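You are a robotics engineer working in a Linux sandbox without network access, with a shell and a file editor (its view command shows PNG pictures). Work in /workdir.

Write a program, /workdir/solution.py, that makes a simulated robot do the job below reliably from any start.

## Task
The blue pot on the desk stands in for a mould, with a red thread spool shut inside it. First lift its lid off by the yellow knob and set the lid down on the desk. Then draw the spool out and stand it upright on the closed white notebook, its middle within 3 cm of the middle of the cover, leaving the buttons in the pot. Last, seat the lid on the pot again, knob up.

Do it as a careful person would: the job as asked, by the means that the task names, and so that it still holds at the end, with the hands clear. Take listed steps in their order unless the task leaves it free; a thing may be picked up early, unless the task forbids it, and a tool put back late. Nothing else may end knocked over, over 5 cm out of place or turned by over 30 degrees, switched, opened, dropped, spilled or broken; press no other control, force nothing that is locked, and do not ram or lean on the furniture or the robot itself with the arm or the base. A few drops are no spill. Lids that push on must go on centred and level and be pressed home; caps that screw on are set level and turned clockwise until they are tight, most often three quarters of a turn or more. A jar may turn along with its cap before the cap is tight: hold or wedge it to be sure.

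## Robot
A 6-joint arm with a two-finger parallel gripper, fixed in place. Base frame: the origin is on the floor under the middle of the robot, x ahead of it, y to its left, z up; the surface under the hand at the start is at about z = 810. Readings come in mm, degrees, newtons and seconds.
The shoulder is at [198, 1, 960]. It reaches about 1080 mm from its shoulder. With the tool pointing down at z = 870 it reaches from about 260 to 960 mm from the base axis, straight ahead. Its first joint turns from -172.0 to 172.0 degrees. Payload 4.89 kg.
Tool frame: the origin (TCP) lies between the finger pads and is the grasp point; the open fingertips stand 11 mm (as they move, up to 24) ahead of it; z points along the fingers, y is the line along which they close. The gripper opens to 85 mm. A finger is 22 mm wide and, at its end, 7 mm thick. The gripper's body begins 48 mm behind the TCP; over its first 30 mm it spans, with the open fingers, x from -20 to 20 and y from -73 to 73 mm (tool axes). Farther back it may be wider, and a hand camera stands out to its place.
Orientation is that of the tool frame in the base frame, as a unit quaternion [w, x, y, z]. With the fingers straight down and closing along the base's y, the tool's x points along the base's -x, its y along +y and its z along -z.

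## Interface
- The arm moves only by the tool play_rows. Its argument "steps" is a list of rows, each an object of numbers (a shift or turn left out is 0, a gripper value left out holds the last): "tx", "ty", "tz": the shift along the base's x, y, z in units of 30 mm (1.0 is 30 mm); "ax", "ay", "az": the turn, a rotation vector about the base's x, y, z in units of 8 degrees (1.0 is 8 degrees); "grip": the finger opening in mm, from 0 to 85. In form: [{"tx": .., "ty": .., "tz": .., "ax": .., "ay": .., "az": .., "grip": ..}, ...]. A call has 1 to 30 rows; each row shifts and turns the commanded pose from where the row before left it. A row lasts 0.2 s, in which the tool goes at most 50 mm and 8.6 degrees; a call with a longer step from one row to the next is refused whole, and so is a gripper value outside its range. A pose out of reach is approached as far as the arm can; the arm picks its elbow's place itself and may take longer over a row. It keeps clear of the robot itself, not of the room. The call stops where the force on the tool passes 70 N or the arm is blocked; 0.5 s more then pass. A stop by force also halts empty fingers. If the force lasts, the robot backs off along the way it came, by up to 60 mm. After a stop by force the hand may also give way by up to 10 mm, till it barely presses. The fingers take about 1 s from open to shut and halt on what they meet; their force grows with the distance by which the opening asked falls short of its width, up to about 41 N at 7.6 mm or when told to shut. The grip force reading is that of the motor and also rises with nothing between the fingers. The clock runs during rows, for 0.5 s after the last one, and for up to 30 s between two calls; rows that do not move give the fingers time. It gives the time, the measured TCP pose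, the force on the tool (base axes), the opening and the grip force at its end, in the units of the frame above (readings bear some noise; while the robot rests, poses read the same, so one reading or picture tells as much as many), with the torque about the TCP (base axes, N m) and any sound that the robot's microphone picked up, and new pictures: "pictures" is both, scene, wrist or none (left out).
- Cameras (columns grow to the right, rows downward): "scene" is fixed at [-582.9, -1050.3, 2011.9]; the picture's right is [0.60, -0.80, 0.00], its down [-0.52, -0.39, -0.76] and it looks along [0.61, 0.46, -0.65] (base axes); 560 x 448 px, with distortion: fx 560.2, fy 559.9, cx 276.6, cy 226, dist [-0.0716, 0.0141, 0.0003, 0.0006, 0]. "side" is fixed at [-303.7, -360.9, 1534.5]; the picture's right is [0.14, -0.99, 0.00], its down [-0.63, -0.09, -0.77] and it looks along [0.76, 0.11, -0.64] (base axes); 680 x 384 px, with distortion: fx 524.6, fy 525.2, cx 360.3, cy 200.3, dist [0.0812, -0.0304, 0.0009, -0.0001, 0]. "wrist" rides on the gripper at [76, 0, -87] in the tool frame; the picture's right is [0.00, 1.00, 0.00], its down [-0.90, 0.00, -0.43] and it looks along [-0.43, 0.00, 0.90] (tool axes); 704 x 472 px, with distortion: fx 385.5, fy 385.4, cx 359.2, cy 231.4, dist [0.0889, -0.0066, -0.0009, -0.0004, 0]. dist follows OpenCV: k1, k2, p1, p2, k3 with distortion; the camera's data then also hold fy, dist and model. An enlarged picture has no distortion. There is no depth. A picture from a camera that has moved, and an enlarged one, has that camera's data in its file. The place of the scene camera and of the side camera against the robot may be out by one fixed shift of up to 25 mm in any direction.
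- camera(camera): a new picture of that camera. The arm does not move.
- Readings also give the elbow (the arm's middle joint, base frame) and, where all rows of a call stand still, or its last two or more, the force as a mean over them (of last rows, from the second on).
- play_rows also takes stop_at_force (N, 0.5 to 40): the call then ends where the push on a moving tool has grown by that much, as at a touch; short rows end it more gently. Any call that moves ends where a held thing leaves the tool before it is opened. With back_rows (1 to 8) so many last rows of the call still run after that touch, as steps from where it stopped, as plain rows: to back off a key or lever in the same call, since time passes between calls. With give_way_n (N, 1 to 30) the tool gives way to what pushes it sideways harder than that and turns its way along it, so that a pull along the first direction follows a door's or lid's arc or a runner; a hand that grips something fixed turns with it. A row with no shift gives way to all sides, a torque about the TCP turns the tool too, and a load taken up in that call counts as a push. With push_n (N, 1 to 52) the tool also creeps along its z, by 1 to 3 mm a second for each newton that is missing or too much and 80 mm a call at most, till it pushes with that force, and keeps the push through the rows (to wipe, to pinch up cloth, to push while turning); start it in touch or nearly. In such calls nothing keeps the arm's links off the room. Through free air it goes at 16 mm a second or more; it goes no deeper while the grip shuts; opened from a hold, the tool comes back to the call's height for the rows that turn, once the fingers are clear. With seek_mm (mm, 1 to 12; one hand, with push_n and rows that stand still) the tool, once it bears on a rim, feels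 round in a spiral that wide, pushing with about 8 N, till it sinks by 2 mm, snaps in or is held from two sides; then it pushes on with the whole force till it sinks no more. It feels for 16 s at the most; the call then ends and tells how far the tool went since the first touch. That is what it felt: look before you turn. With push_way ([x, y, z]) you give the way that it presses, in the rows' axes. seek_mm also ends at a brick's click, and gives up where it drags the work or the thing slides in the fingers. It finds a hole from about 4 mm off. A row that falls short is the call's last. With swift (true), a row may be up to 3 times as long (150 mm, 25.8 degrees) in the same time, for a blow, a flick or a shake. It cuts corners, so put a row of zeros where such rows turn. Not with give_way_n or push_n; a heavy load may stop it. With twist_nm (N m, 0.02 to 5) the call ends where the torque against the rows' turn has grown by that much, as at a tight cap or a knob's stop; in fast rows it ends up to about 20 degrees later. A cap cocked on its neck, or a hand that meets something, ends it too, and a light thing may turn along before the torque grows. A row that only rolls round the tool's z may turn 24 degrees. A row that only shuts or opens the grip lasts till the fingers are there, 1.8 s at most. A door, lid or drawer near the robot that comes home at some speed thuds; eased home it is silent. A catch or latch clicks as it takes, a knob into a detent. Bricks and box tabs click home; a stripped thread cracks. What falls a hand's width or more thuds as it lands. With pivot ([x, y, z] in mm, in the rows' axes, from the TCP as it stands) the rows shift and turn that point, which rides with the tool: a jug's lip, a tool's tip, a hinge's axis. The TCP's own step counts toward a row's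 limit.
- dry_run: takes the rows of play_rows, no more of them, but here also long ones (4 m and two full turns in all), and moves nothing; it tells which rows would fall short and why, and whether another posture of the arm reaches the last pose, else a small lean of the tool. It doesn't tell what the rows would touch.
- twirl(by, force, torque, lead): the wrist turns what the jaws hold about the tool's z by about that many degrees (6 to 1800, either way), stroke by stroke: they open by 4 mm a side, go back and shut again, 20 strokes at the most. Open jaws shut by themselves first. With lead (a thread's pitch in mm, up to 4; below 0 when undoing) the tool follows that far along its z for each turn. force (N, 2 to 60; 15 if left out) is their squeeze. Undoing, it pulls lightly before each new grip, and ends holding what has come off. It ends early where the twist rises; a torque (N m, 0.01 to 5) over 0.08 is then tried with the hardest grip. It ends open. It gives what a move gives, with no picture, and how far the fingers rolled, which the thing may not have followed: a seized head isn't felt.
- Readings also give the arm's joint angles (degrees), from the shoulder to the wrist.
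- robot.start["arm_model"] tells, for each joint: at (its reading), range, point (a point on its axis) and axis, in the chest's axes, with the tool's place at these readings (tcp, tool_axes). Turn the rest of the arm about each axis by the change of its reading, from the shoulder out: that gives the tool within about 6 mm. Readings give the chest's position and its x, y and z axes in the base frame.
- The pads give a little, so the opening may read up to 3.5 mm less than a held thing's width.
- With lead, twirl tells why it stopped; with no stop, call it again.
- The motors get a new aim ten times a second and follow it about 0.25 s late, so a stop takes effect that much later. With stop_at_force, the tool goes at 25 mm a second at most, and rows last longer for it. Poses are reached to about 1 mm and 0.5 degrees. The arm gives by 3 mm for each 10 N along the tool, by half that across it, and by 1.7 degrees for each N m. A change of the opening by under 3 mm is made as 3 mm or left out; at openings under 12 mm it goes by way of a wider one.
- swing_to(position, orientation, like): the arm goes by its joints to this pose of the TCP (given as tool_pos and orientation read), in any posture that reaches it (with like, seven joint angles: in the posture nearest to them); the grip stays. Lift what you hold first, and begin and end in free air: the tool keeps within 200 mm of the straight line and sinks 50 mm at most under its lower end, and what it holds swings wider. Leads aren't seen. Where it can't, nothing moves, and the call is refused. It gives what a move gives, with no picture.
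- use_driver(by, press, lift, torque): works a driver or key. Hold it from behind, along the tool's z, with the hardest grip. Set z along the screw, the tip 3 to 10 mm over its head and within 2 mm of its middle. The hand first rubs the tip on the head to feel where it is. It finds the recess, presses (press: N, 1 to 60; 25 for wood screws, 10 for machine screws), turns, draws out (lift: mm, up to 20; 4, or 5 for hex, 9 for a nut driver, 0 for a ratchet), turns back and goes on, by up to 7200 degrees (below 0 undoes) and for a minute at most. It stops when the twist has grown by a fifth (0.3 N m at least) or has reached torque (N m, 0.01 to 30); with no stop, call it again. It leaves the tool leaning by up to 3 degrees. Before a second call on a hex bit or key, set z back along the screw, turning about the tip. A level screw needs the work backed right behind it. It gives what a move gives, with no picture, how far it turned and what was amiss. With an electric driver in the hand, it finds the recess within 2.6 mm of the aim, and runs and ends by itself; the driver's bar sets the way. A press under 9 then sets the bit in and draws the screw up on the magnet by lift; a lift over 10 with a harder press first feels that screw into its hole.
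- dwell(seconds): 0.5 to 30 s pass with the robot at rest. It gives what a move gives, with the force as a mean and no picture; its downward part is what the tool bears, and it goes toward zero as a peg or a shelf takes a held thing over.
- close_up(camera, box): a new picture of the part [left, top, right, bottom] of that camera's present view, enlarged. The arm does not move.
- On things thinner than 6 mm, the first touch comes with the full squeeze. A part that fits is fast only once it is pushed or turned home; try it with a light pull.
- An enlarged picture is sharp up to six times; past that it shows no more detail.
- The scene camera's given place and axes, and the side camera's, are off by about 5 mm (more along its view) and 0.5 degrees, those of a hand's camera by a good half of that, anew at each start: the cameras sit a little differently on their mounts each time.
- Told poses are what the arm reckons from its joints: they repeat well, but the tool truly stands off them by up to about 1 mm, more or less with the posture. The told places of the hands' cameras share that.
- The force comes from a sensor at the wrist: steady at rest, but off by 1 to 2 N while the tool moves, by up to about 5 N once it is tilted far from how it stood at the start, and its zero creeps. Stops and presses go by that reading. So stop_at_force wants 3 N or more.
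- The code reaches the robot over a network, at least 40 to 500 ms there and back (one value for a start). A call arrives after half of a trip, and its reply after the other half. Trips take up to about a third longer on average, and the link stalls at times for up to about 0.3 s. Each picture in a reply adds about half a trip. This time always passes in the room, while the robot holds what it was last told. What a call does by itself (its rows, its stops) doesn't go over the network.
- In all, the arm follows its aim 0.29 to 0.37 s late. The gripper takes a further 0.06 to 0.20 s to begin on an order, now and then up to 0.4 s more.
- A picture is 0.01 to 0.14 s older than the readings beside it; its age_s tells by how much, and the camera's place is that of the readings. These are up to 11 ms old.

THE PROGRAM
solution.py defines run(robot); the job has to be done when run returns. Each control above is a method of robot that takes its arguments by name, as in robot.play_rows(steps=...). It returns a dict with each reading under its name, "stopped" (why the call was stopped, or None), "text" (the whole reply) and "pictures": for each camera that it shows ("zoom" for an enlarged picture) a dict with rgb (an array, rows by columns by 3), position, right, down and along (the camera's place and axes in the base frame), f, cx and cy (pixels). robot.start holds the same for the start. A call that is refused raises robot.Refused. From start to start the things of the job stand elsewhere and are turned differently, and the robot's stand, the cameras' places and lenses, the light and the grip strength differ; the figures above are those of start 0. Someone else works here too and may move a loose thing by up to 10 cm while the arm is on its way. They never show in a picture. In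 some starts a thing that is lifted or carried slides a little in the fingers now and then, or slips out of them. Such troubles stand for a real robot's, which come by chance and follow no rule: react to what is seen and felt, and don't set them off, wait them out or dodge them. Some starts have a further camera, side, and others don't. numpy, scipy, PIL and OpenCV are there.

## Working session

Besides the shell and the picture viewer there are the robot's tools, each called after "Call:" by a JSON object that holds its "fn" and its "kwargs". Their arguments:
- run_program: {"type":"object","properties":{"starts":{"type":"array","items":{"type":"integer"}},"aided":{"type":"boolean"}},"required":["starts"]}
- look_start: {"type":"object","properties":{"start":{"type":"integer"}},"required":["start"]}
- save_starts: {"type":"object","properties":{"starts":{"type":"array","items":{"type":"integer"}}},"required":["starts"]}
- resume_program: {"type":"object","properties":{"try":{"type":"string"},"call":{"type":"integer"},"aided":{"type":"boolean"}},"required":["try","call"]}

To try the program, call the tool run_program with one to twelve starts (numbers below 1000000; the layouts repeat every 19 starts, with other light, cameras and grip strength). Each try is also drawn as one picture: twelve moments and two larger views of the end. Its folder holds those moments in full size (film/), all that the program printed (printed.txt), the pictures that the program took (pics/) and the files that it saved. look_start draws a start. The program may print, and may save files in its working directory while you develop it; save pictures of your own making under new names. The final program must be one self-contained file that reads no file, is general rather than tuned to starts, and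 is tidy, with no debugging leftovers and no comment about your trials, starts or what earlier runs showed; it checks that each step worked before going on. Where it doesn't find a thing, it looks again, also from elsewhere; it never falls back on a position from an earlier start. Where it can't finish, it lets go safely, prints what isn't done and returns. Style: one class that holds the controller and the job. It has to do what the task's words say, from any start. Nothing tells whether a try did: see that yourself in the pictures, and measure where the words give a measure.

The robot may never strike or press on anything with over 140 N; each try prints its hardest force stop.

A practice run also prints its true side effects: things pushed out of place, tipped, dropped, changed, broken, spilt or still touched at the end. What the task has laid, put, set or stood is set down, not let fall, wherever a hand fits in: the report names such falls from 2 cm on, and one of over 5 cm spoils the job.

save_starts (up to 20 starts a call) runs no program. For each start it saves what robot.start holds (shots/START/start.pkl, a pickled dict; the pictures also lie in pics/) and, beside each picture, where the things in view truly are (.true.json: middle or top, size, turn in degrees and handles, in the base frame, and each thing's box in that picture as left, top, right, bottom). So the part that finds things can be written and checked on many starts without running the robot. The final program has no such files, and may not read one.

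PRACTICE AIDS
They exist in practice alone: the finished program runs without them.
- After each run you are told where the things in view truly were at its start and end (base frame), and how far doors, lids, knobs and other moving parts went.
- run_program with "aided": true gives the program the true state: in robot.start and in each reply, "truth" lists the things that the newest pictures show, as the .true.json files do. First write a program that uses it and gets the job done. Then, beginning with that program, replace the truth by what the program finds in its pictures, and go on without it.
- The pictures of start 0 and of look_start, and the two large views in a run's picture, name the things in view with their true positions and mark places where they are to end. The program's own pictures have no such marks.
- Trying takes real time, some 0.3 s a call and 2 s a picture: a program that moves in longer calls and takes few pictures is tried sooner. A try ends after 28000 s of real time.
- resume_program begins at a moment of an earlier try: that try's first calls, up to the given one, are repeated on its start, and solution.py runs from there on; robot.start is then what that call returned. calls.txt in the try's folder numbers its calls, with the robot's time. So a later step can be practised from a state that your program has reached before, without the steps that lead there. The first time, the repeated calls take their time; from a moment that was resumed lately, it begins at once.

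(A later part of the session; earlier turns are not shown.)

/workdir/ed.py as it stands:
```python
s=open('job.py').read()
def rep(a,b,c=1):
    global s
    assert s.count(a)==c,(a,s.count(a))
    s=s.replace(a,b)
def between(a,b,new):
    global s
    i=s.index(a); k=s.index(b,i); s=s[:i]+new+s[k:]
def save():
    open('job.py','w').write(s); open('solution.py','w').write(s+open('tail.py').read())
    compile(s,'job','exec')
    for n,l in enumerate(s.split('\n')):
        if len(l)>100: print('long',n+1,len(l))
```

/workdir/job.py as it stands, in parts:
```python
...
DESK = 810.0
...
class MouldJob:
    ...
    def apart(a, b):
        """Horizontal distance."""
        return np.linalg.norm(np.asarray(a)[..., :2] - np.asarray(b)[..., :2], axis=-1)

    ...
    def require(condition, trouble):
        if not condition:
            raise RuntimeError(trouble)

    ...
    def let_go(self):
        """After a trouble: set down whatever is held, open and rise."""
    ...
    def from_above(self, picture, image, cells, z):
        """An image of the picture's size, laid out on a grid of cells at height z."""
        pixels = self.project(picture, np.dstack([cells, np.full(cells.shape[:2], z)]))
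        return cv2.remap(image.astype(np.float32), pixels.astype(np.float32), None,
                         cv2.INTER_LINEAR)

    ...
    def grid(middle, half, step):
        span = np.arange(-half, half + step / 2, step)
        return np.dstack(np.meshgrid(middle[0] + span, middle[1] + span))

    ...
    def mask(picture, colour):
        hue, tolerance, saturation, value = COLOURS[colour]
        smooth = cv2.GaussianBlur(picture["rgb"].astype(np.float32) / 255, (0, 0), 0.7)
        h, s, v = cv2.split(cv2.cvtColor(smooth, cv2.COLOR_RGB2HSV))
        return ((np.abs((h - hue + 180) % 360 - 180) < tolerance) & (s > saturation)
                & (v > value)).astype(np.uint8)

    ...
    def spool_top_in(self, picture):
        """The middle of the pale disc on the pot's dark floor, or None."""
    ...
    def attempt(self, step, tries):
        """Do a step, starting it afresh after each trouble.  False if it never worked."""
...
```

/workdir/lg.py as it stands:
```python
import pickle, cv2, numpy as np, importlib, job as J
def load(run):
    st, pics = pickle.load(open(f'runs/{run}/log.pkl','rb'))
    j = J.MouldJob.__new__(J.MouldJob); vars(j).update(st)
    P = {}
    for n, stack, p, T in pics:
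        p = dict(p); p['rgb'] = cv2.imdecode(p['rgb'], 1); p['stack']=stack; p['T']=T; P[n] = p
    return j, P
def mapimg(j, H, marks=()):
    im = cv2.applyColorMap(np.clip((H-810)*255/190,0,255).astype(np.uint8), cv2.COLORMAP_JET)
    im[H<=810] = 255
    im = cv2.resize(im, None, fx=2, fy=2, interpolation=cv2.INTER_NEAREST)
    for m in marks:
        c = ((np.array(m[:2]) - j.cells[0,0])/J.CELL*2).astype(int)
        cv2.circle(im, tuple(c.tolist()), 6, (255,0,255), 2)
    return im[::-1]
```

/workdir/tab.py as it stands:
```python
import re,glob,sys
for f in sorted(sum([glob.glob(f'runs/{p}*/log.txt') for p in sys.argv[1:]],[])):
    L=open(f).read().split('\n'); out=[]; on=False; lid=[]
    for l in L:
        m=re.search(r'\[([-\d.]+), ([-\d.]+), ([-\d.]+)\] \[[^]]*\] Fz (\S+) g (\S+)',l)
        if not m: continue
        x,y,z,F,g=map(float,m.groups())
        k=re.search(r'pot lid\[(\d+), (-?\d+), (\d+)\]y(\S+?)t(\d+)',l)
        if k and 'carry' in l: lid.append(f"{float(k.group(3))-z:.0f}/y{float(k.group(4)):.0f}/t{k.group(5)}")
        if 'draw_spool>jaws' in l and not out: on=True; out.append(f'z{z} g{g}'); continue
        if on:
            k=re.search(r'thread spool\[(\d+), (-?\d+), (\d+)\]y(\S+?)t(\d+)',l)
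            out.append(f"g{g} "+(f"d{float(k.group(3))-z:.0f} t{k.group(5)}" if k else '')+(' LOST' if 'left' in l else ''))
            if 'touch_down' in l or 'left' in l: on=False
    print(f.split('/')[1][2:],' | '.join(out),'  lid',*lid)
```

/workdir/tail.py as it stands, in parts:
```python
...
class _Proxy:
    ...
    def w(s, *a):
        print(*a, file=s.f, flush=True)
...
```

Call:
{"fn": "run_program", "kwargs": {"starts": [19,26,31,32,33,34,35,36], "aided": true}}

```text
start 19: the program ran to its end; ended at 148 s after 72 calls; force stops 0; side effects: none; picture: runs/018_start19/film.png
truly, at the start (base frame, mm): pot lid middle [444.0, -390.0, 960.0], turned -135.0 degrees; wall desk top top [619.0, -124.0, 810.0], turned -135.0 degrees; notebook middle [538.0, -283.0, 819.0], turned -129.0 degrees; pot middle [444.0, -390.0, 875.0], turned -135.0 degrees; swab box lid middle [455.0, -80.0, 837.0], turned -147.0 degrees; remote power key middle [338.0, -211.0, 829.0], slid to -0.0 (shut 0.0, open 2.0); remote plus key middle [325.0, -230.0, 829.0], slid to -0.0 (shut 0.0, open 2.0); swab box middle [455.0, -80.0, 822.0], turned -147.0 degrees; remote minus key middle [314.0, -212.0, 829.0], slid to -0.0 (shut 0.0, open 2.0); lip balm middle [546.0, -144.0, 817.0], turned -147.0 degrees; notebook cover middle [537.0, -285.0, 828.0], turned to -0.0 degrees (shut 0.0, open 170.0); remote control middle [331.0, -215.0, 819.0], turned -60.0 degrees; crumpled tissue middle [284.0, -432.0, 957.0], turned -125.0 degrees; crumpled tissue middle [307.0, -457.0, 904.0], turned -131.0 degrees; crumpled tissue middle [314.0, -499.0, 945.0], turned -161.0 degrees; desk bin middle [296.0, -463.0, 882.0], turned -127.0 degrees
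truly, at the end (base frame, mm): pot lid middle [444.0, -389.0, 960.0], turned -135.0 degrees; wall desk top top [619.0, -124.0, 810.0], turned -135.0 degrees; thread spool middle [536.0, -284.0, 850.0], turned -138.0 degrees; notebook middle [538.0, -283.0, 819.0], turned -129.0 degrees; pot middle [444.0, -390.0, 875.0], turned -135.0 degrees; notebook cover middle [537.0, -285.0, 828.0], turned to -0.0 degrees (shut 0.0, open 170.0); crumpled tissue middle [284.0, -432.0, 957.0], turned -125.0 degrees; crumpled tissue middle [307.0, -457.0, 904.0], turned -131.0 degrees; crumpled tissue middle [314.0, -499.0, 945.0], turned -161.0 degrees; remote power key middle [338.0, -211.0, 829.0], slid to -0.0 (shut 0.0, open 2.0); remote plus key middle [325.0, -230.0, 829.0], slid to -0.0 (shut 0.0, open 2.0); remote control middle [331.0, -215.0, 819.0], turned -60.0 degrees; remote minus key middle [314.0, -212.0, 829.0], slid to -0.0 (shut 0.0, open 2.0); lip balm middle [546.0, -144.0, 817.0], turned -147.0 degrees; desk bin middle [296.0, -463.0, 882.0], turned -127.0 degrees; swab box lid middle [455.0, -80.0, 837.0], turned -147.0 degrees
truly, parts that move: remote power key slides from 0 (shut) to 2 (open) mm: -0 at the start, -0 to -0 on the way, -0 at the end; remote plus key slides from 0 (shut) to 2 (open) mm: -0 at the start, -0 to -0 on the way, -0 at the end; remote minus key slides from 0 (shut) to 2 (open) mm: -0 at the start, -0 to -0 on the way, -0 at the end; notebook cover turns from 0 (shut) to 170 (open) degrees: -0 at the start, -0 to -0 on the way, -0 at the end; right desk drawer slides from 0 (shut) to 290 (open) mm: 0 at the start, 0 to 0 on the way, 0 at the end; light switch turns from -5 (shut) to 5 (open) degrees: 5 at the start, 5 to 5 on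 the way, 5 at the end; left desk drawer slides from 0 (shut) to 290 (open) mm: 0 at the start, 0 to 0 on the way, 0 at the end
Done: the spool stands on the notebook and the lid is seated.

start 26: the program ran to its end; ended at 212 s after 94 calls; force stops 0; side effects: none; picture: runs/018_start26/film.png
truly, at the start (base frame, mm): pot lid middle [409.0, -426.0, 960.0], turned -135.0 degrees; wall desk top top [583.0, -159.0, 810.0], turned -135.0 degrees; notebook middle [360.0, -315.0, 819.0], turned -67.0 degrees; pot middle [409.0, -426.0, 875.0], turned -135.0 degrees; crumpled tissue middle [248.0, -468.0, 957.0], turned -125.0 degrees; crumpled tissue middle [279.0, -535.0, 945.0], turned -161.0 degrees; crumpled tissue middle [272.0, -493.0, 904.0], turned -131.0 degrees; desk bin middle [261.0, -499.0, 882.0], turned -127.0 degrees; crumpled tissue middle [261.0, -497.0, 847.0], turned -135.0 degrees; notebook cover middle [361.0, -317.0, 828.0], turned to -0.0 degrees (shut 0.0, open 170.0); remote plus key middle [290.0, -266.0, 829.0], slid to -0.0 (shut 0.0, open 2.0); remote minus key middle [279.0, -248.0, 829.0], slid to -0.0 (shut 0.0, open 2.0); remote power key middle [302.0, -246.0, 829.0], slid to -0.0 (shut 0.0, open 2.0)
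truly, at the end (base frame, mm): pot lid middle [409.0, -425.0, 960.0], turned 149.0 degrees; wall desk top top [583.0, -159.0, 810.0], turned -135.0 degrees; thread spool middle [361.0, -317.0, 850.0], turned -124.0 degrees; notebook middle [360.0, -315.0, 819.0], turned -67.0 degrees; pot middle [409.0, -426.0, 875.0], turned -135.0 degrees; crumpled tissue middle [248.0, -468.0, 957.0], turned -125.0 degrees; crumpled tissue middle [272.0, -493.0, 904.0], turned -131.0 degrees; crumpled tissue middle [279.0, -535.0, 945.0], turned -161.0 degrees; remote plus key middle [290.0, -266.0, 829.0], slid to -0.0 (shut 0.0, open 2.0); notebook cover middle [361.0, -317.0, 828.0], turned to -0.0 degrees (shut 0.0, open 170.0); remote minus key middle [279.0, -248.0, 829.0], slid to -0.0 (shut 0.0, open 2.0); remote power key middle [302.0, -246.0, 829.0], slid to -0.0 (shut 0.0, open 2.0); desk bin middle [261.0, -499.0, 882.0], turned -127.0 degrees; remote control middle [296.0, -250.0, 819.0], turned -60.0 degrees; crumpled tissue middle [261.0, -497.0, 847.0], turned -135.0 degrees; swab box lid middle [419.0, -115.0, 837.0], turned -147.0 degrees
truly, parts that move: notebook cover turns from 0 (shut) to 170 (open) degrees: -0 at the start, -0 to -0 on the way, -0 at the end; remote plus key slides from 0 (shut) to 2 (open) mm: -0 at the start, -0 to -0 on the way, -0 at the end; remote minus key slides from 0 (shut) to 2 (open) mm: -0 at the start, -0 to -0 on the way, -0 at the end; remote power key slides from 0 (shut) to 2 (open) mm: -0 at the start, -0 to -0 on the way, -0 at the end; right desk drawer slides from 0 (shut) to 290 (open) mm: 0 at the start, 0 to 0 on the way, 0 at the end; light switch turns from -5 (shut) to 5 (open) degrees: 5 at the start, 5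 to 5 on the way, 5 at the end; left desk drawer slides from 0 (shut) to 290 (open) mm: 0 at the start, 0 to 0 on the way, 0 at the end
stand spool: a move ended early (stopped in row 11: the held thing left the tool; the commanded pose is now the measured one)
Done: the spool stands on the notebook and the lid is seated.

start 31: the program ran to its end; ended at 164 s after 72 calls; force stops 0; side effects: none; picture: runs/018_start31/film.png
truly, at the start (base frame, mm): pot lid middle [444.0, -390.0, 960.0], turned -135.0 degrees; wall desk top top [619.0, -124.0, 810.0], turned -135.0 degrees; notebook middle [396.0, -279.0, 819.0], turned -67.0 degrees; pot middle [444.0, -390.0, 875.0], turned -135.0 degrees; crumpled tissue middle [284.0, -432.0, 957.0], turned -125.0 degrees; crumpled tissue middle [314.0, -499.0, 945.0], turned -161.0 degrees; crumpled tissue middle [307.0, -457.0, 904.0], turned -131.0 degrees; desk bin middle [296.0, -463.0, 882.0], turned -127.0 degrees; crumpled tissue middle [297.0, -461.0, 847.0], turned -135.0 degrees; remote plus key middle [325.0, -230.0, 829.0], slid to -0.0 (shut 0.0, open 2.0); remote minus key middle [314.0, -212.0, 829.0], slid to -0.0 (shut 0.0, open 2.0); notebook cover middle [397.0, -282.0, 828.0], turned to -0.0 degrees (shut 0.0, open 170.0); remote power key middle [338.0, -211.0, 829.0], slid to -0.0 (shut 0.0, open 2.0); remote control middle [331.0, -215.0, 819.0], turned -60.0 degrees; water bottle middle [505.0, -372.0, 1491.0], turned -75.0 degrees
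truly, at the end (base frame, mm): pot lid middle [445.0, -390.0, 960.0], turned -135.0 degrees; wall desk top top [619.0, -124.0, 810.0], turned -135.0 degrees; thread spool middle [397.0, -280.0, 850.0], turned -132.0 degrees; notebook middle [396.0, -279.0, 819.0], turned -67.0 degrees; pot middle [444.0, -390.0, 875.0], turned -135.0 degrees; crumpled tissue middle [284.0, -432.0, 957.0], turned -125.0 degrees; crumpled tissue middle [307.0, -457.0, 904.0], turned -131.0 degrees; crumpled tissue middle [314.0, -499.0, 945.0], turned -161.0 degrees; remote plus key middle [325.0, -230.0, 829.0], slid to -0.0 (shut 0.0, open 2.0); notebook cover middle [397.0, -282.0, 828.0], turned to -0.0 degrees (shut 0.0, open 170.0); remote minus key middle [314.0, -212.0, 829.0], slid to -0.0 (shut 0.0, open 2.0); remote power key middle [338.0, -211.0, 829.0], slid to -0.0 (shut 0.0, open 2.0); desk bin middle [296.0, -463.0, 882.0], turned -127.0 degrees; remote control middle [331.0, -215.0, 819.0], turned -60.0 degrees; swab box lid middle [455.0, -80.0, 837.0], turned -147.0 degrees; right desk drawer middle [360.0, -266.0, 707.0], slid to 0.0 (shut 0.0, open 290.0)
truly, parts that move: remote plus key slides from 0 (shut) to 2 (open) mm: -0 at the start, -0 to -0 on the way, -0 at the end; remote minus key slides from 0 (shut) to 2 (open) mm: -0 at the start, -0 to -0 on the way, -0 at the end; notebook cover turns from 0 (shut) to 170 (open) degrees: -0 at the start, -0 to -0 on the way, -0 at the end; remote power key slides from 0 (shut) to 2 (open) mm: -0 at the start, -0 to -0 on the way, -0 at the end; right desk drawer slides from 0 (shut) to 290 (open) mm: 0 at the start, 0 to 0 on the way, 0 at the end; left desk drawer slides from 0 (shut) to 290 (open) mm: 0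 at the start, 0 to 0 on the way, 0 at the end
Done: the spool stands on the notebook and the lid is seated.

start 32: the program ran to its end; ended at 145 s after 72 calls; force stops 0; side effects: none; picture: runs/018_start32/film.png
truly, at the start (base frame, mm): pot lid middle [409.0, -426.0, 960.0], turned -135.0 degrees; wall desk top top [583.0, -159.0, 810.0], turned -135.0 degrees; notebook middle [360.0, -315.0, 819.0], turned -67.0 degrees; pot middle [409.0, -426.0, 875.0], turned -135.0 degrees; crumpled tissue middle [248.0, -468.0, 957.0], turned -125.0 degrees; notebook cover middle [361.0, -317.0, 828.0], turned to -0.0 degrees (shut 0.0, open 170.0); crumpled tissue middle [272.0, -493.0, 904.0], turned -131.0 degrees; crumpled tissue middle [279.0, -535.0, 945.0], turned -161.0 degrees; remote plus key middle [290.0, -266.0, 829.0], slid to -0.0 (shut 0.0, open 2.0); remote power key middle [302.0, -246.0, 829.0], slid to -0.0 (shut 0.0, open 2.0); remote minus key middle [279.0, -248.0, 829.0], slid to -0.0 (shut 0.0, open 2.0); remote control middle [296.0, -250.0, 819.0], turned -60.0 degrees; desk bin middle [261.0, -499.0, 882.0], turned -127.0 degrees; crumpled tissue middle [261.0, -497.0, 847.0], turned -135.0 degrees; swab box lid middle [419.0, -115.0, 837.0], turned -147.0 degrees; lip balm middle [511.0, -180.0, 817.0], turned -147.0 degrees
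truly, at the end (base frame, mm): pot lid middle [409.0, -425.0, 960.0], turned -133.0 degrees; wall desk top top [583.0, -159.0, 810.0], turned -135.0 degrees; thread spool middle [360.0, -313.0, 850.0], turned -141.0 degrees; notebook middle [360.0, -315.0, 819.0], turned -67.0 degrees; pot middle [409.0, -425.0, 875.0], turned -135.0 degrees; crumpled tissue middle [248.0, -468.0, 957.0], turned -125.0 degrees; crumpled tissue middle [272.0, -493.0, 904.0], turned -131.0 degrees; crumpled tissue middle [279.0, -535.0, 945.0], turned -161.0 degrees; remote plus key middle [290.0, -266.0, 829.0], slid to -0.0 (shut 0.0, open 2.0); notebook cover middle [361.0, -317.0, 828.0], turned to -0.0 degrees (shut 0.0, open 170.0); remote minus key middle [279.0, -248.0, 829.0], slid to -0.0 (shut 0.0, open 2.0); remote power key middle [302.0, -246.0, 829.0], slid to -0.0 (shut 0.0, open 2.0); remote control middle [296.0, -250.0, 819.0], turned -60.0 degrees; desk bin middle [261.0, -499.0, 882.0], turned -127.0 degrees; crumpled tissue middle [261.0, -497.0, 847.0], turned -135.0 degrees; swab box lid middle [419.0, -115.0, 837.0], turned -147.0 degrees
truly, parts that move: notebook cover turns from 0 (shut) to 170 (open) degrees: -0 at the start, -0 to -0 on the way, -0 at the end; remote plus key slides from 0 (shut) to 2 (open) mm: -0 at the start, -0 to -0 on the way, -0 at the end; remote power key slides from 0 (shut) to 2 (open) mm: -0 at the start, -0 to -0 on the way, -0 at the end; remote minus key slides from 0 (shut) to 2 (open) mm: -0 at the start, -0 to -0 on the way, -0 at the end; right desk drawer slides from 0 (shut) to 290 (open) mm: 0 at the start, 0 to 0 on the way, 0 at the end; left desk drawer slides from 0 (shut) to 290 (open) mm: 0 at the start,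 0 to 0 on the way, 0 at the end
Done: the spool stands on the notebook and the lid is seated.

start 33: the program ran to its end; ended at 208 s after 91 calls; force stops 0; side effects: none; picture: runs/018_start33/film.png
truly, at the start (base frame, mm): pot lid middle [515.0, -390.0, 960.0], turned -135.0 degrees; wall desk top top [689.0, -124.0, 810.0], turned -135.0 degrees; notebook middle [467.0, -279.0, 819.0], turned -67.0 degrees; pot middle [515.0, -390.0, 875.0], turned -135.0 degrees; crumpled tissue middle [354.0, -432.0, 957.0], turned -125.0 degrees; crumpled tissue middle [385.0, -499.0, 945.0], turned -161.0 degrees; crumpled tissue middle [378.0, -457.0, 904.0], turned -131.0 degrees; remote plus key middle [396.0, -230.0, 829.0], slid to -0.0 (shut 0.0, open 2.0); remote minus key middle [385.0, -212.0, 829.0], slid to -0.0 (shut 0.0, open 2.0); remote power key middle [409.0, -211.0, 829.0], slid to -0.0 (shut 0.0, open 2.0); water bottle middle [576.0, -372.0, 1491.0], turned -75.0 degrees; remote control middle [402.0, -215.0, 819.0], turned -60.0 degrees; notebook cover middle [468.0, -282.0, 828.0], turned to -0.0 degrees (shut 0.0, open 170.0); desk bin middle [367.0, -463.0, 882.0], turned -127.0 degrees; crumpled tissue middle [367.0, -461.0, 847.0], turned -135.0 degrees; swab box lid middle [525.0, -80.0, 837.0], turned -147.0 degrees
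truly, at the end (base frame, mm): pot lid middle [515.0, -390.0, 960.0], turned -150.0 degrees; wall desk top top [689.0, -124.0, 810.0], turned -135.0 degrees; thread spool middle [465.0, -279.0, 850.0], turned -134.0 degrees; notebook middle [467.0, -279.0, 819.0], turned -67.0 degrees; pot middle [515.0, -391.0, 875.0], turned -134.0 degrees; crumpled tissue middle [354.0, -432.0, 957.0], turned -125.0 degrees; crumpled tissue middle [378.0, -457.0, 904.0], turned -131.0 degrees; crumpled tissue middle [385.0, -499.0, 945.0], turned -161.0 degrees; remote plus key middle [396.0, -230.0, 829.0], slid to -0.0 (shut 0.0, open 2.0); notebook cover middle [468.0, -282.0, 828.0], turned to -0.0 degrees (shut 0.0, open 170.0); remote minus key middle [385.0, -212.0, 829.0], slid to -0.0 (shut 0.0, open 2.0); remote power key middle [409.0, -211.0, 829.0], slid to -0.0 (shut 0.0, open 2.0); remote control middle [402.0, -215.0, 819.0], turned -60.0 degrees; desk bin middle [367.0, -463.0, 882.0], turned -127.0 degrees; crumpled tissue middle [367.0, -461.0, 847.0], turned -135.0 degrees; swab box lid middle [525.0, -80.0, 837.0], turned -147.0 degrees
truly, parts that move: remote plus key slides from 0 (shut) to 2 (open) mm: -0 at the start, -0 to -0 on the way, -0 at the end; remote minus key slides from 0 (shut) to 2 (open) mm: -0 at the start, -0 to -0 on the way, -0 at the end; remote power key slides from 0 (shut) to 2 (open) mm: -0 at the start, -0 to -0 on the way, -0 at the end; notebook cover turns from 0 (shut) to 170 (open) degrees: -0 at the start, -0 to -0 on the way, -0 at the end; right desk drawer slides from 0 (shut) to 290 (open) mm: 0 at the start, 0 to 0 on the way, 0 at the end; light switch turns from -5 (shut) to 5 (open) degrees: 5 at the start, 5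 to 5 on the way, 5 at the end; left desk drawer slides from 0 (shut) to 290 (open) mm: 0 at the start, 0 to 0 on the way, 0 at the end
stand spool: a move ended early (stopped in row 11: the held thing left the tool; the commanded pose is now the measured one)
Done: the spool stands on the notebook and the lid is seated.

start 34: the program ran to its end; ended at 179 s after 77 calls; force stops 0; side effects: none; picture: runs/018_start34/film.png
truly, at the start (base frame, mm): pot lid middle [444.0, -390.0, 960.0], turned -135.0 degrees; wall desk top top [619.0, -124.0, 810.0], turned -135.0 degrees; notebook middle [396.0, -279.0, 819.0], turned -67.0 degrees; pot middle [444.0, -390.0, 875.0], turned -135.0 degrees; crumpled tissue middle [284.0, -432.0, 957.0], turned -125.0 degrees; crumpled tissue middle [314.0, -499.0, 945.0], turned -161.0 degrees; crumpled tissue middle [307.0, -457.0, 904.0], turned -131.0 degrees; desk bin middle [296.0, -463.0, 882.0], turned -127.0 degrees; crumpled tissue middle [297.0, -461.0, 847.0], turned -135.0 degrees; remote plus key middle [325.0, -230.0, 829.0], slid to -0.0 (shut 0.0, open 2.0); remote minus key middle [314.0, -212.0, 829.0], slid to -0.0 (shut 0.0, open 2.0); remote power key middle [338.0, -211.0, 829.0], slid to -0.0 (shut 0.0, open 2.0); remote control middle [331.0, -215.0, 819.0], turned -60.0 degrees; notebook cover middle [397.0, -282.0, 828.0], turned to -0.0 degrees (shut 0.0, open 170.0)
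truly, at the end (base frame, mm): pot lid middle [443.0, -389.0, 960.0], turned -130.0 degrees; wall desk top top [619.0, -124.0, 810.0], turned -135.0 degrees; thread spool middle [396.0, -280.0, 850.0], turned -142.0 degrees; notebook middle [396.0, -279.0, 819.0], turned -67.0 degrees; pot middle [445.0, -390.0, 875.0], turned -135.0 degrees; crumpled tissue middle [284.0, -432.0, 957.0], turned -125.0 degrees; crumpled tissue middle [307.0, -457.0, 904.0], turned -131.0 degrees; crumpled tissue middle [314.0, -499.0, 945.0], turned -161.0 degrees; remote plus key middle [325.0, -230.0, 829.0], slid to -0.0 (shut 0.0, open 2.0); notebook cover middle [397.0, -282.0, 828.0], turned to -0.0 degrees (shut 0.0, open 170.0); remote minus key middle [314.0, -212.0, 829.0], slid to -0.0 (shut 0.0, open 2.0); remote power key middle [338.0, -211.0, 829.0], slid to -0.0 (shut 0.0, open 2.0); desk bin middle [296.0, -463.0, 882.0], turned -127.0 degrees; remote control middle [331.0, -215.0, 819.0], turned -60.0 degrees; crumpled tissue middle [297.0, -461.0, 847.0], turned -135.0 degrees; swab box lid middle [455.0, -80.0, 837.0], turned -147.0 degrees
truly, parts that move: remote plus key slides from 0 (shut) to 2 (open) mm: -0 at the start, -0 to -0 on the way, -0 at the end; remote minus key slides from 0 (shut) to 2 (open) mm: -0 at the start, -0 to -0 on the way, -0 at the end; remote power key slides from 0 (shut) to 2 (open) mm: -0 at the start, -0 to -0 on the way, -0 at the end; notebook cover turns from 0 (shut) to 170 (open) degrees: -0 at the start, -0 to -0 on the way, -0 at the end; right desk drawer slides from 0 (shut) to 290 (open) mm: 0 at the start, 0 to 0 on the way, 0 at the end; left desk drawer slides from 0 (shut) to 290 (open) mm: 0 at the start, 0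 to 0 on the way, 0 at the end
Done: the spool stands on the notebook and the lid is seated.

start 35: the program ran to its end; ended at 148 s after 72 calls; force stops 0; side effects: none; picture: runs/018_start35/film.png
truly, at the start (base frame, mm): pot lid middle [515.0, -390.0, 960.0], turned -135.0 degrees; wall desk top top [689.0, -124.0, 810.0], turned -135.0 degrees; notebook middle [467.0, -279.0, 819.0], turned -67.0 degrees; pot middle [515.0, -390.0, 875.0], turned -135.0 degrees; crumpled tissue middle [354.0, -432.0, 957.0], turned -125.0 degrees; crumpled tissue middle [385.0, -499.0, 945.0], turned -161.0 degrees; crumpled tissue middle [378.0, -457.0, 904.0], turned -131.0 degrees; desk bin middle [367.0, -463.0, 882.0], turned -127.0 degrees; crumpled tissue middle [367.0, -461.0, 847.0], turned -135.0 degrees; remote plus key middle [396.0, -230.0, 829.0], slid to -0.0 (shut 0.0, open 2.0); notebook cover middle [468.0, -282.0, 828.0], turned to -0.0 degrees (shut 0.0, open 170.0); remote minus key middle [385.0, -212.0, 829.0], slid to -0.0 (shut 0.0, open 2.0); remote power key middle [409.0, -211.0, 829.0], slid to -0.0 (shut 0.0, open 2.0); remote control middle [402.0, -215.0, 819.0], turned -60.0 degrees; water bottle middle [576.0, -372.0, 1491.0], turned -75.0 degrees; swab box lid middle [525.0, -80.0, 837.0], turned -147.0 degrees
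truly, at the end (base frame, mm): pot lid middle [516.0, -390.0, 960.0], turned -135.0 degrees; wall desk top top [689.0, -124.0, 810.0], turned -135.0 degrees; thread spool middle [467.0, -280.0, 850.0], turned -123.0 degrees; notebook middle [467.0, -279.0, 819.0], turned -67.0 degrees; pot middle [515.0, -390.0, 875.0], turned -134.0 degrees; crumpled tissue middle [354.0, -432.0, 957.0], turned -125.0 degrees; crumpled tissue middle [378.0, -457.0, 904.0], turned -131.0 degrees; crumpled tissue middle [385.0, -499.0, 945.0], turned -161.0 degrees; remote plus key middle [396.0, -230.0, 829.0], slid to -0.0 (shut 0.0, open 2.0); notebook cover middle [468.0, -282.0, 828.0], turned to -0.0 degrees (shut 0.0, open 170.0); remote minus key middle [385.0, -212.0, 829.0], slid to -0.0 (shut 0.0, open 2.0); remote power key middle [409.0, -211.0, 829.0], slid to -0.0 (shut 0.0, open 2.0); remote control middle [402.0, -215.0, 819.0], turned -60.0 degrees; desk bin middle [367.0, -463.0, 882.0], turned -127.0 degrees; crumpled tissue middle [367.0, -461.0, 847.0], turned -135.0 degrees; swab box lid middle [525.0, -80.0, 837.0], turned -147.0 degrees
truly, parts that move: remote plus key slides from 0 (shut) to 2 (open) mm: -0 at the start, -0 to -0 on the way, -0 at the end; notebook cover turns from 0 (shut) to 170 (open) degrees: -0 at the start, -0 to -0 on the way, -0 at the end; remote minus key slides from 0 (shut) to 2 (open) mm: -0 at the start, -0 to -0 on the way, -0 at the end; remote power key slides from 0 (shut) to 2 (open) mm: -0 at the start, -0 to -0 on the way, -0 at the end; right desk drawer slides from 0 (shut) to 290 (open) mm: 0 at the start, 0 to 0 on the way, 0 at the end; left desk drawer slides from 0 (shut) to 290 (open) mm: 0 at the start, 0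 to 0 on the way, 0 at the end
Done: the spool stands on the notebook and the lid is seated.

start 36: the program ran to its end; ended at 164 s after 74 calls; force stops 0; side effects: none; picture: runs/018_start36/film.png
truly, at the start (base frame, mm): pot lid middle [412.0, 740.0, 960.0], turned 0.0 degrees; wall desk top top [100.0, 675.0, 810.0], turned 0.0 degrees; notebook middle [368.0, 628.0, 819.0], turned 68.0 degrees; pot middle [412.0, 740.0, 875.0], turned 0.0 degrees; swab box lid middle [185.0, 528.0, 837.0], turned -12.0 degrees; remote minus key middle [378.0, 522.0, 829.0], slid to -0.0 (shut 0.0, open 2.0); remote power key middle [360.0, 538.0, 829.0], slid to -0.0 (shut 0.0, open 2.0); remote plus key middle [383.0, 543.0, 829.0], slid to -0.0 (shut 0.0, open 2.0); remote control middle [368.0, 536.0, 819.0], turned 75.0 degrees; swab box middle [185.0, 528.0, 822.0], turned -12.0 degrees
truly, at the end (base frame, mm): pot lid middle [412.0, 739.0, 960.0], turned -3.0 degrees; wall desk top top [100.0, 675.0, 810.0], turned 0.0 degrees; thread spool middle [370.0, 630.0, 850.0], turned 12.0 degrees; notebook middle [368.0, 628.0, 819.0], turned 68.0 degrees; pot middle [412.0, 739.0, 875.0], turned 0.0 degrees; crumpled tissue middle [555.0, 656.0, 957.0], turned 10.0 degrees; crumpled tissue middle [556.0, 690.0, 904.0], turned 4.0 degrees; crumpled tissue middle [581.0, 725.0, 945.0], turned -26.0 degrees; notebook cover middle [369.0, 630.0, 828.0], turned to -0.0 degrees (shut 0.0, open 170.0); remote plus key middle [383.0, 543.0, 829.0], slid to -0.0 (shut 0.0, open 2.0); remote minus key middle [378.0, 522.0, 829.0], slid to -0.0 (shut 0.0, open 2.0); remote power key middle [360.0, 538.0, 829.0], slid to -0.0 (shut 0.0,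 open 2.0); desk bin middle [568.0, 687.0, 882.0], turned 8.0 degrees; remote control middle [368.0, 536.0, 819.0], turned 75.0 degrees; swab box lid middle [185.0, 528.0, 837.0], turned -12.0 degrees; right desk drawer middle [384.0, 593.0, 707.0], slid to 0.0 (shut 0.0, open 290.0)
truly, parts that move: remote minus key slides from 0 (shut) to 2 (open) mm: -0 at the start, -0 to -0 on the way, -0 at the end; remote power key slides from 0 (shut) to 2 (open) mm: -0 at the start, -0 to -0 on the way, -0 at the end; remote plus key slides from 0 (shut) to 2 (open) mm: -0 at the start, -0 to -0 on the way, -0 at the end; notebook cover turns from 0 (shut) to 170 (open) degrees: -0 at the start, -0 to -0 on the way, -0 at the end; right desk drawer slides from 0 (shut) to 290 (open) mm: 0 at the start, 0 to 0 on the way, 0 at the end; light switch turns from -5 (shut) to 5 (open) degrees: 5 at the start, 5 to 5 on the way, 5 at the end; left desk drawer slides from 0 (shut) to 290 (open) mm: 0 at the start, 0 to 0 on the way, 0 at the end
Done: the spool stands on the notebook and the lid is seated.
```

```bash
cd /workdir && python3 tab.py 018 | cut -c1-200; for s in 26 33; do grep -A22 -B4 "left the\|held thing" runs/018_start$s/log.txt | cut -c1-190 | grep -v "circle_in\|notebook_in" | head -32; echo; done
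```

```text
8_start19 z879.4 g30.8 | g30.8  | g27.7  | g27.7 d-39 t1 | g27.7 d-39 t1   lid -28/y-135/t0 -29/y-135/t0
8_start26 z880.0 g30.4 | g30.4  | g27.6  | g26.2 d-55 t0 LOST   lid -27/y-135/t3 -29/y149/t0
8_start31 z880.4 g30.4 | g30.4  | g27.5  | g27.5 d-39 t1 | g27.5 d-39 t0   lid -30/y-135/t0 -30/y-135/t0
8_start32 z880.7 g30.5 | g30.5  | g28.1  | g28.1 d-39 t1 | g28.1 d-39 t0   lid -27/y-133/t2 -28/y-133/t0
8_start33 z880.7 g30.4 | g30.4  | g27.6  | g26.0 d-55 t0 LOST   lid -28/y-135/t0 -29/y-150/t0
8_start34 z880.0 g30.4 | g30.4  | g28.2  | g28.2 d-39 t1 | g28.2 d-39 t0   lid -28/y-132/t3 -29/y-132/t0
8_start35 z879.9 g30.8 | g30.8  | g27.6  | g27.6 d-39 t1 | g27.6 d-39 t0   lid -29/y-135/t0 -29/y-135/t0
8_start36 z881.2 g30.8 | g30.8  | g27.6  | g27.6 d-40 t1 | g27.6 d-40 t0   lid -28/y-3/t0 -29/y-3/t0
40 t83 g>stand_spool>draw_spool [409.0, -425.1, 880.0] [-109, 0] Fz -0.1 g 34.3 
41 t85 stand_spool>draw_spool>jaws [408.9, -425.1, 880.0] [-109, 0] Fz 0.0 g 30.4 
42 t86 stand_spool>draw_spool>press [409.2, -425.4, 877.6] [-109, 0] Fz 3.7 g 30.4 
43 t88 draw_spool>grip>jaws [409.3, -425.3, 876.8] [-109, 0] Fz 3.1 g 27.6 
44 t91 g>stand_spool>draw_spool [358.9, -315.1, 905.0] [-105, 0] Fz 0.2 g 26.2 stopped in row 11: the held thing left t thread spool[370, -319, 850]y-124.0t0
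   !! stand_spool RuntimeError('a move ended early (stopped in row 11: the held thing left the tool; the commanded pose is now the measured one)')
45 t92 let_go>jaws [358.8, -315.2, 904.9] [-105, 0] Fz 0.5 g 42.3 
46 t93 let_go [359.0, -315.2, 935.2] [-105, 0] Fz -0.5 g 42.3 
47 t95 let_go [359.1, -315.2, 1044.7] [-105, 0] Fz -0.6 g 42.3 
48 t98 stand_spool>view>travel [358.9, -315.2, 1045.0] [-45, 0] Fz -0.6 g 85.0 
49 t101 find_open_pot>view>travel [408.4, -425.8, 1045.1] [-45, 0] Fz -0.6 g 85.0 
50 t104 stand_spool>draw_spool>travel [408.8, -425.9, 979.7] [-105, 0] Fz 0.5 g 34.3 
   .. spool_top_in None
51 t106 survey>view>travel [408.9, -425.4, 1045.0] [-120, 0] Fz -0.4 g 85.0 
52 t112 survey>view>travel [409.1, -425.4, 1044.8] [30, 0] Fz 0.1 g 85.0 
53 t115 survey>view>travel [318.0, -333.6, 1044.8] [-45, 0] Fz -0.7 g 85.0 
54 t118 survey>view>travel [481.3, -170.6, 1045.0] [-45, 0] Fz -0.4 g 85.0 
55 t121 survey>view>travel [644.6, -9.0, 1044.7] [-45, 0] Fz 0.0 g 85.0 
56 t125 locate_spool>view>travel [317.1, -270.7, 1044.6] [-45, 0] Fz -0.2 g 85.0 
57 t128 locate_spool>view>travel [393.8, -252.8, 1044.8] [-110, 0] Fz -0.3 g 85.0 
58 t133 locate_spool>view>travel [304.1, -341.6, 1044.9] [20, 0] Fz -0.4 g 85.0 
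   .. locate_spool [ 370.6 -318.9  849.5] [0. 0. 1.]
59 t140 fetch_spool>take_spool>travel [370.0, -318.9, 907.3] [-75, 0] Fz -0.3 g 39.9 
60 t143 fetch_spool>take_spool>feel [369.8, -318.9, 862.3] [-75, 0] Fz 0.0 g 39.9 

41 t86 g>stand_spool>draw_spool [515.4, -389.7, 880.5] [-109, 0] Fz 0.1 g 34.4 
42 t88 stand_spool>draw_spool>jaws [515.3, -389.6, 880.7] [-109, 0] Fz 0.2 g 30.4 
43 t90 stand_spool>draw_spool>press [515.4, -389.6, 877.8] [-109, 0] Fz 2.9 g 30.4 
44 t91 draw_spool>grip>jaws [515.8, -389.7, 877.2] [-109, 0] Fz 2.3 g 27.6 
45 t94 g>stand_spool>draw_spool [467.4, -279.6, 904.7] [-106, 0] Fz -0.1 g 26.0 stopped in row 11: the held thing left t thread spool[464, -279, 850]y-134.0t0
   !! stand_spool RuntimeError('a move ended early (stopped in row 11: the held thing left the tool; the commanded pose is now the measured one)')
46 t95 let_go>jaws [467.4, -279.7, 904.6] [-106, 0] Fz -0.1 g 42.0 
47 t97 let_go [467.3, -279.2, 934.4] [-106, 0] Fz -0.6 g 42.0 
48 t98 let_go [467.3, -279.2, 1045.5] [-106, 0] Fz -0.4 g 42.0 
49 t102 stand_spool>view>travel [467.5, -279.8, 1044.4] [-45, 0] Fz 0.1 g 85.2 
50 t104 find_open_pot>view>travel [515.3, -390.0, 1044.9] [-45, 0] Fz -0.1 g 85.2 
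51 t108 stand_spool>draw_spool>travel [514.5, -390.7, 979.8] [-105, 0] Fz -0.2 g 34.4 
   .. spool_top_in None
52 t110 survey>view>travel [515.3, -389.8, 1045.1] [-120, 0] Fz -0.3 g 85.2 
53 t115 survey>view>travel [515.2, -389.5, 1045.1] [30, 0] Fz -0.2 g 85.2 
54 t118 survey>view>travel [422.4, -297.2, 1044.7] [-45, 0] Fz -0.3 g 85.2 
55 t122 survey>view>travel [585.2, -134.4, 1045.0] [-45, 0] Fz -0.3 g 85.2 
56 t125 survey>view>travel [748.8, 28.3, 1044.2] [-45, 0] Fz -0.2 g 85.2 
57 t130 locate_spool>view>travel [412.6, -232.0, 1044.9] [-45, 0] Fz 0.0 g 85.2 
58 t133 locate_spool>view>travel [487.2, -213.0, 1044.9] [-110, 0] Fz 0.2 g 85.2 
59 t138 locate_spool>view>travel [398.8, -301.1, 1045.1] [20, 0] Fz -0.1 g 85.2 
   .. locate_spool [ 464.4 -279.2  849.5] [0. 0. 1.]
60 t144 fetch_spool>take_spool>travel [464.9, -279.4, 907.0] [-75, 0] Fz 0.4 g 40.4 
61 t147 fetch_spool>take_spool>feel [465.1, -278.9, 862.4] [-75, 0] Fz 0.3 g 40.4 
```

```bash
cd /workdir && cat > t8.py <<'EOF'
from lg import *
ims=[]
for run in ('012_start24','012_start26','012_start20','018_start26'):
    j,P=load(run)
    ks=[k for k,p in P.items() if p['stack'].endswith('draw_spool>travel')][:2]
    for k in ks:
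        p=P[k]; T=p['T'].get('thread spool',{})
        pot=np.array(p['T']['pot']['centre'][:2],float); j.pot=pot
        cells=j.grid(pot,56,0.4)
        im=j.from_above(p,p['rgb'],cells,850).clip(0,255)
        im=(255*(im/255)**0.6).astype(np.uint8)
        red=j.from_above(p,j.mask(p,'red'),cells,835)
        print(run,k,T.get('centre'),T.get('tilt'),'red mm2',round((red*(j.apart(cells,pot)<52)).sum()*.16),j.spool_top_in(p))
        ims.append(im)
cv2.imwrite('v.png',np.vstack([np.hstack(ims[:4]),np.hstack(ims[4:8])])[...,::-1])
EOF
python3 t8.py
```

```text
012_start24 27 [515.0, -390.0, 839.0] 0 red mm2 0 [ 514.75 -390.5 ]
012_start24 49 [498.0, -391.0, 828.0] 90 red mm2 300 None
012_start26 27 [409.0, -426.0, 839.0] 0 red mm2 0 [ 408.5  -425.25]
012_start26 48 [405.0, -442.0, 828.0] 90 red mm2 225 None
012_start20 28 [409.0, -426.0, 839.0] 0 red mm2 0 [ 407.75 -425.25]
012_start20 50 [407.0, -429.0, 835.0] 0 red mm2 0 [ 405.  -427.5]
018_start26 27 [409.0, -426.0, 839.0] 0 red mm2 0 [ 409.   -424.75]
018_start26 50 [370.0, -319.0, 850.0] 0 red mm2 0 None
```

View /workdir/v.png

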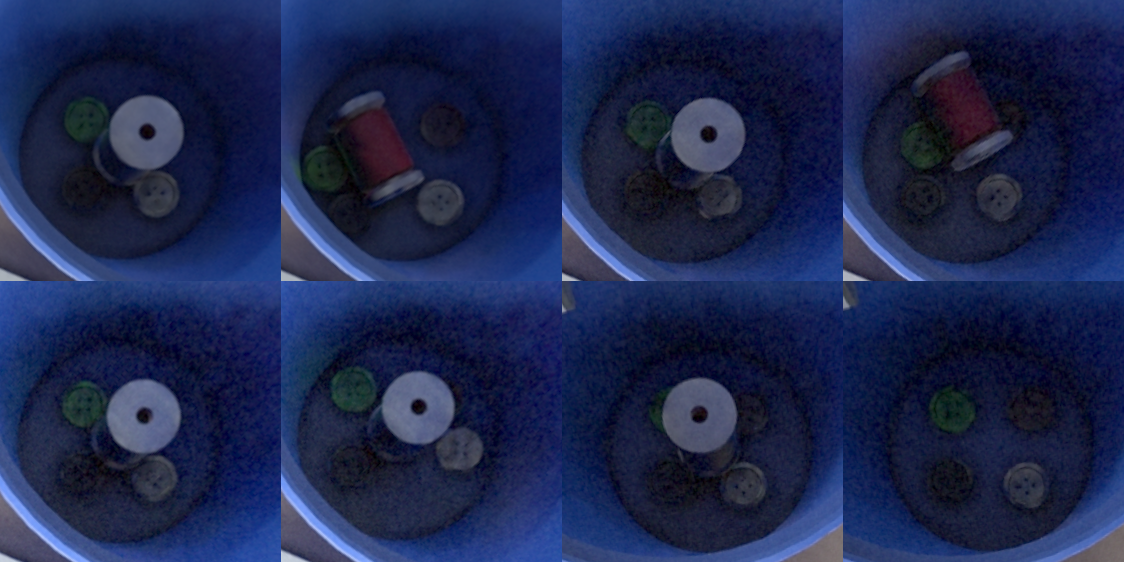

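```bash
cd /workdir && cat > p2.py <<'EOF'
from ed import rep, between, save
rep('''        self.failed_grasps = set()
''','''        self.failed_grasps = set()
        self.hopeless = False
''')
rep('''    def threads_in(self, picture):''','''    def spool_lies_in_pot(self, picture):
        """Thread shows on the pot's floor only if the spool has fallen over there."""
        cells = self.grid(self.pot, 52, 1)
        red = self.from_above(picture, self.mask(picture, "red"), cells, DESK + 25)
        return red[self.apart(cells, self.pot) < 52].sum() > 100

    def threads_in(self, picture):''')
rep('''        if top is None:
            return False
''','''        if top is None:
            self.hopeless = self.spool_lies_in_pot(picture)
            self.require(not self.hopeless, "the spool lies in the pot, deeper than the hand goes")
            return False
''')
between('''    def attempt(self''','''    def run(self):''','''    def attempt(self, step, tries):
        """Do a step, starting it afresh after each trouble.  False if it never worked."""
        for _ in range(tries):
            try:
                step()
                return True
            except Exception as trouble:
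                print(f"{step.__name__.replace('_', ' ')}: {trouble}")
            try:
                self.let_go()
            except self.robot.Refused as trouble:
                print(f"let go: {trouble}")
            if self.hopeless:
                break
        return False

''')
save()
EOF
python3 p2.py; cat > inj.py <<'EOF'

import random as _random
_MODE = 'desk'
def _main(job):
    px = job.robot; real = px.r; done = []
    class R:
        start = real.start; Refused = real.Refused
        def __getattr__(s, n):
            f = getattr(real, n)
            if n != 'play_rows': return f
            def g(**k):
                rows = k['steps']
                st = [fr.name for fr in _tb.extract_stack()]
                hit = not done and job.held and len(rows) > 5 and (
                    'draw_spool' in st if _MODE in ('desk', 'floor') else _MODE in st)
                if hit:
                    n = len(rows); rnd = _random.Random(_time.time())
                    i = 0 if _MODE == 'floor' else rnd.choice([n - 3, n - 2, n - 2, n - 1]) if _MODE == 'desk' else rnd.randrange(2, n)
                    rows[i]['grip'] = 34; done.append(1); px.w('# drop at row', i, 'of', n)
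                out = f(**k)
                if hit: out['stopped'] = 'the held thing left the tool'
                return out
            return g
    px.r = R()
    job.run()
EOF
cat job.py tail.py inj.py > solution.py
cat > fin.py <<'EOF'
import sys,glob,re
for d in sorted(glob.glob(f'runs/{sys.argv[1]}*')):
    print('==',d)
    for l in open(d+'/log.txt'):
        m=re.search(r'thread spool\[[^]]*\]\S*',l)
        if l.startswith('#') or '!!' in l or 'locate_spool [' in l or 'choose_bench' in l: print('  ',l.strip()[:130])
        elif m and len(sys.argv)>2: print('     ',l.split()[0],l.split()[2][-28:],m.group(0)[12:])
EOF
```

```text
(no output)
```

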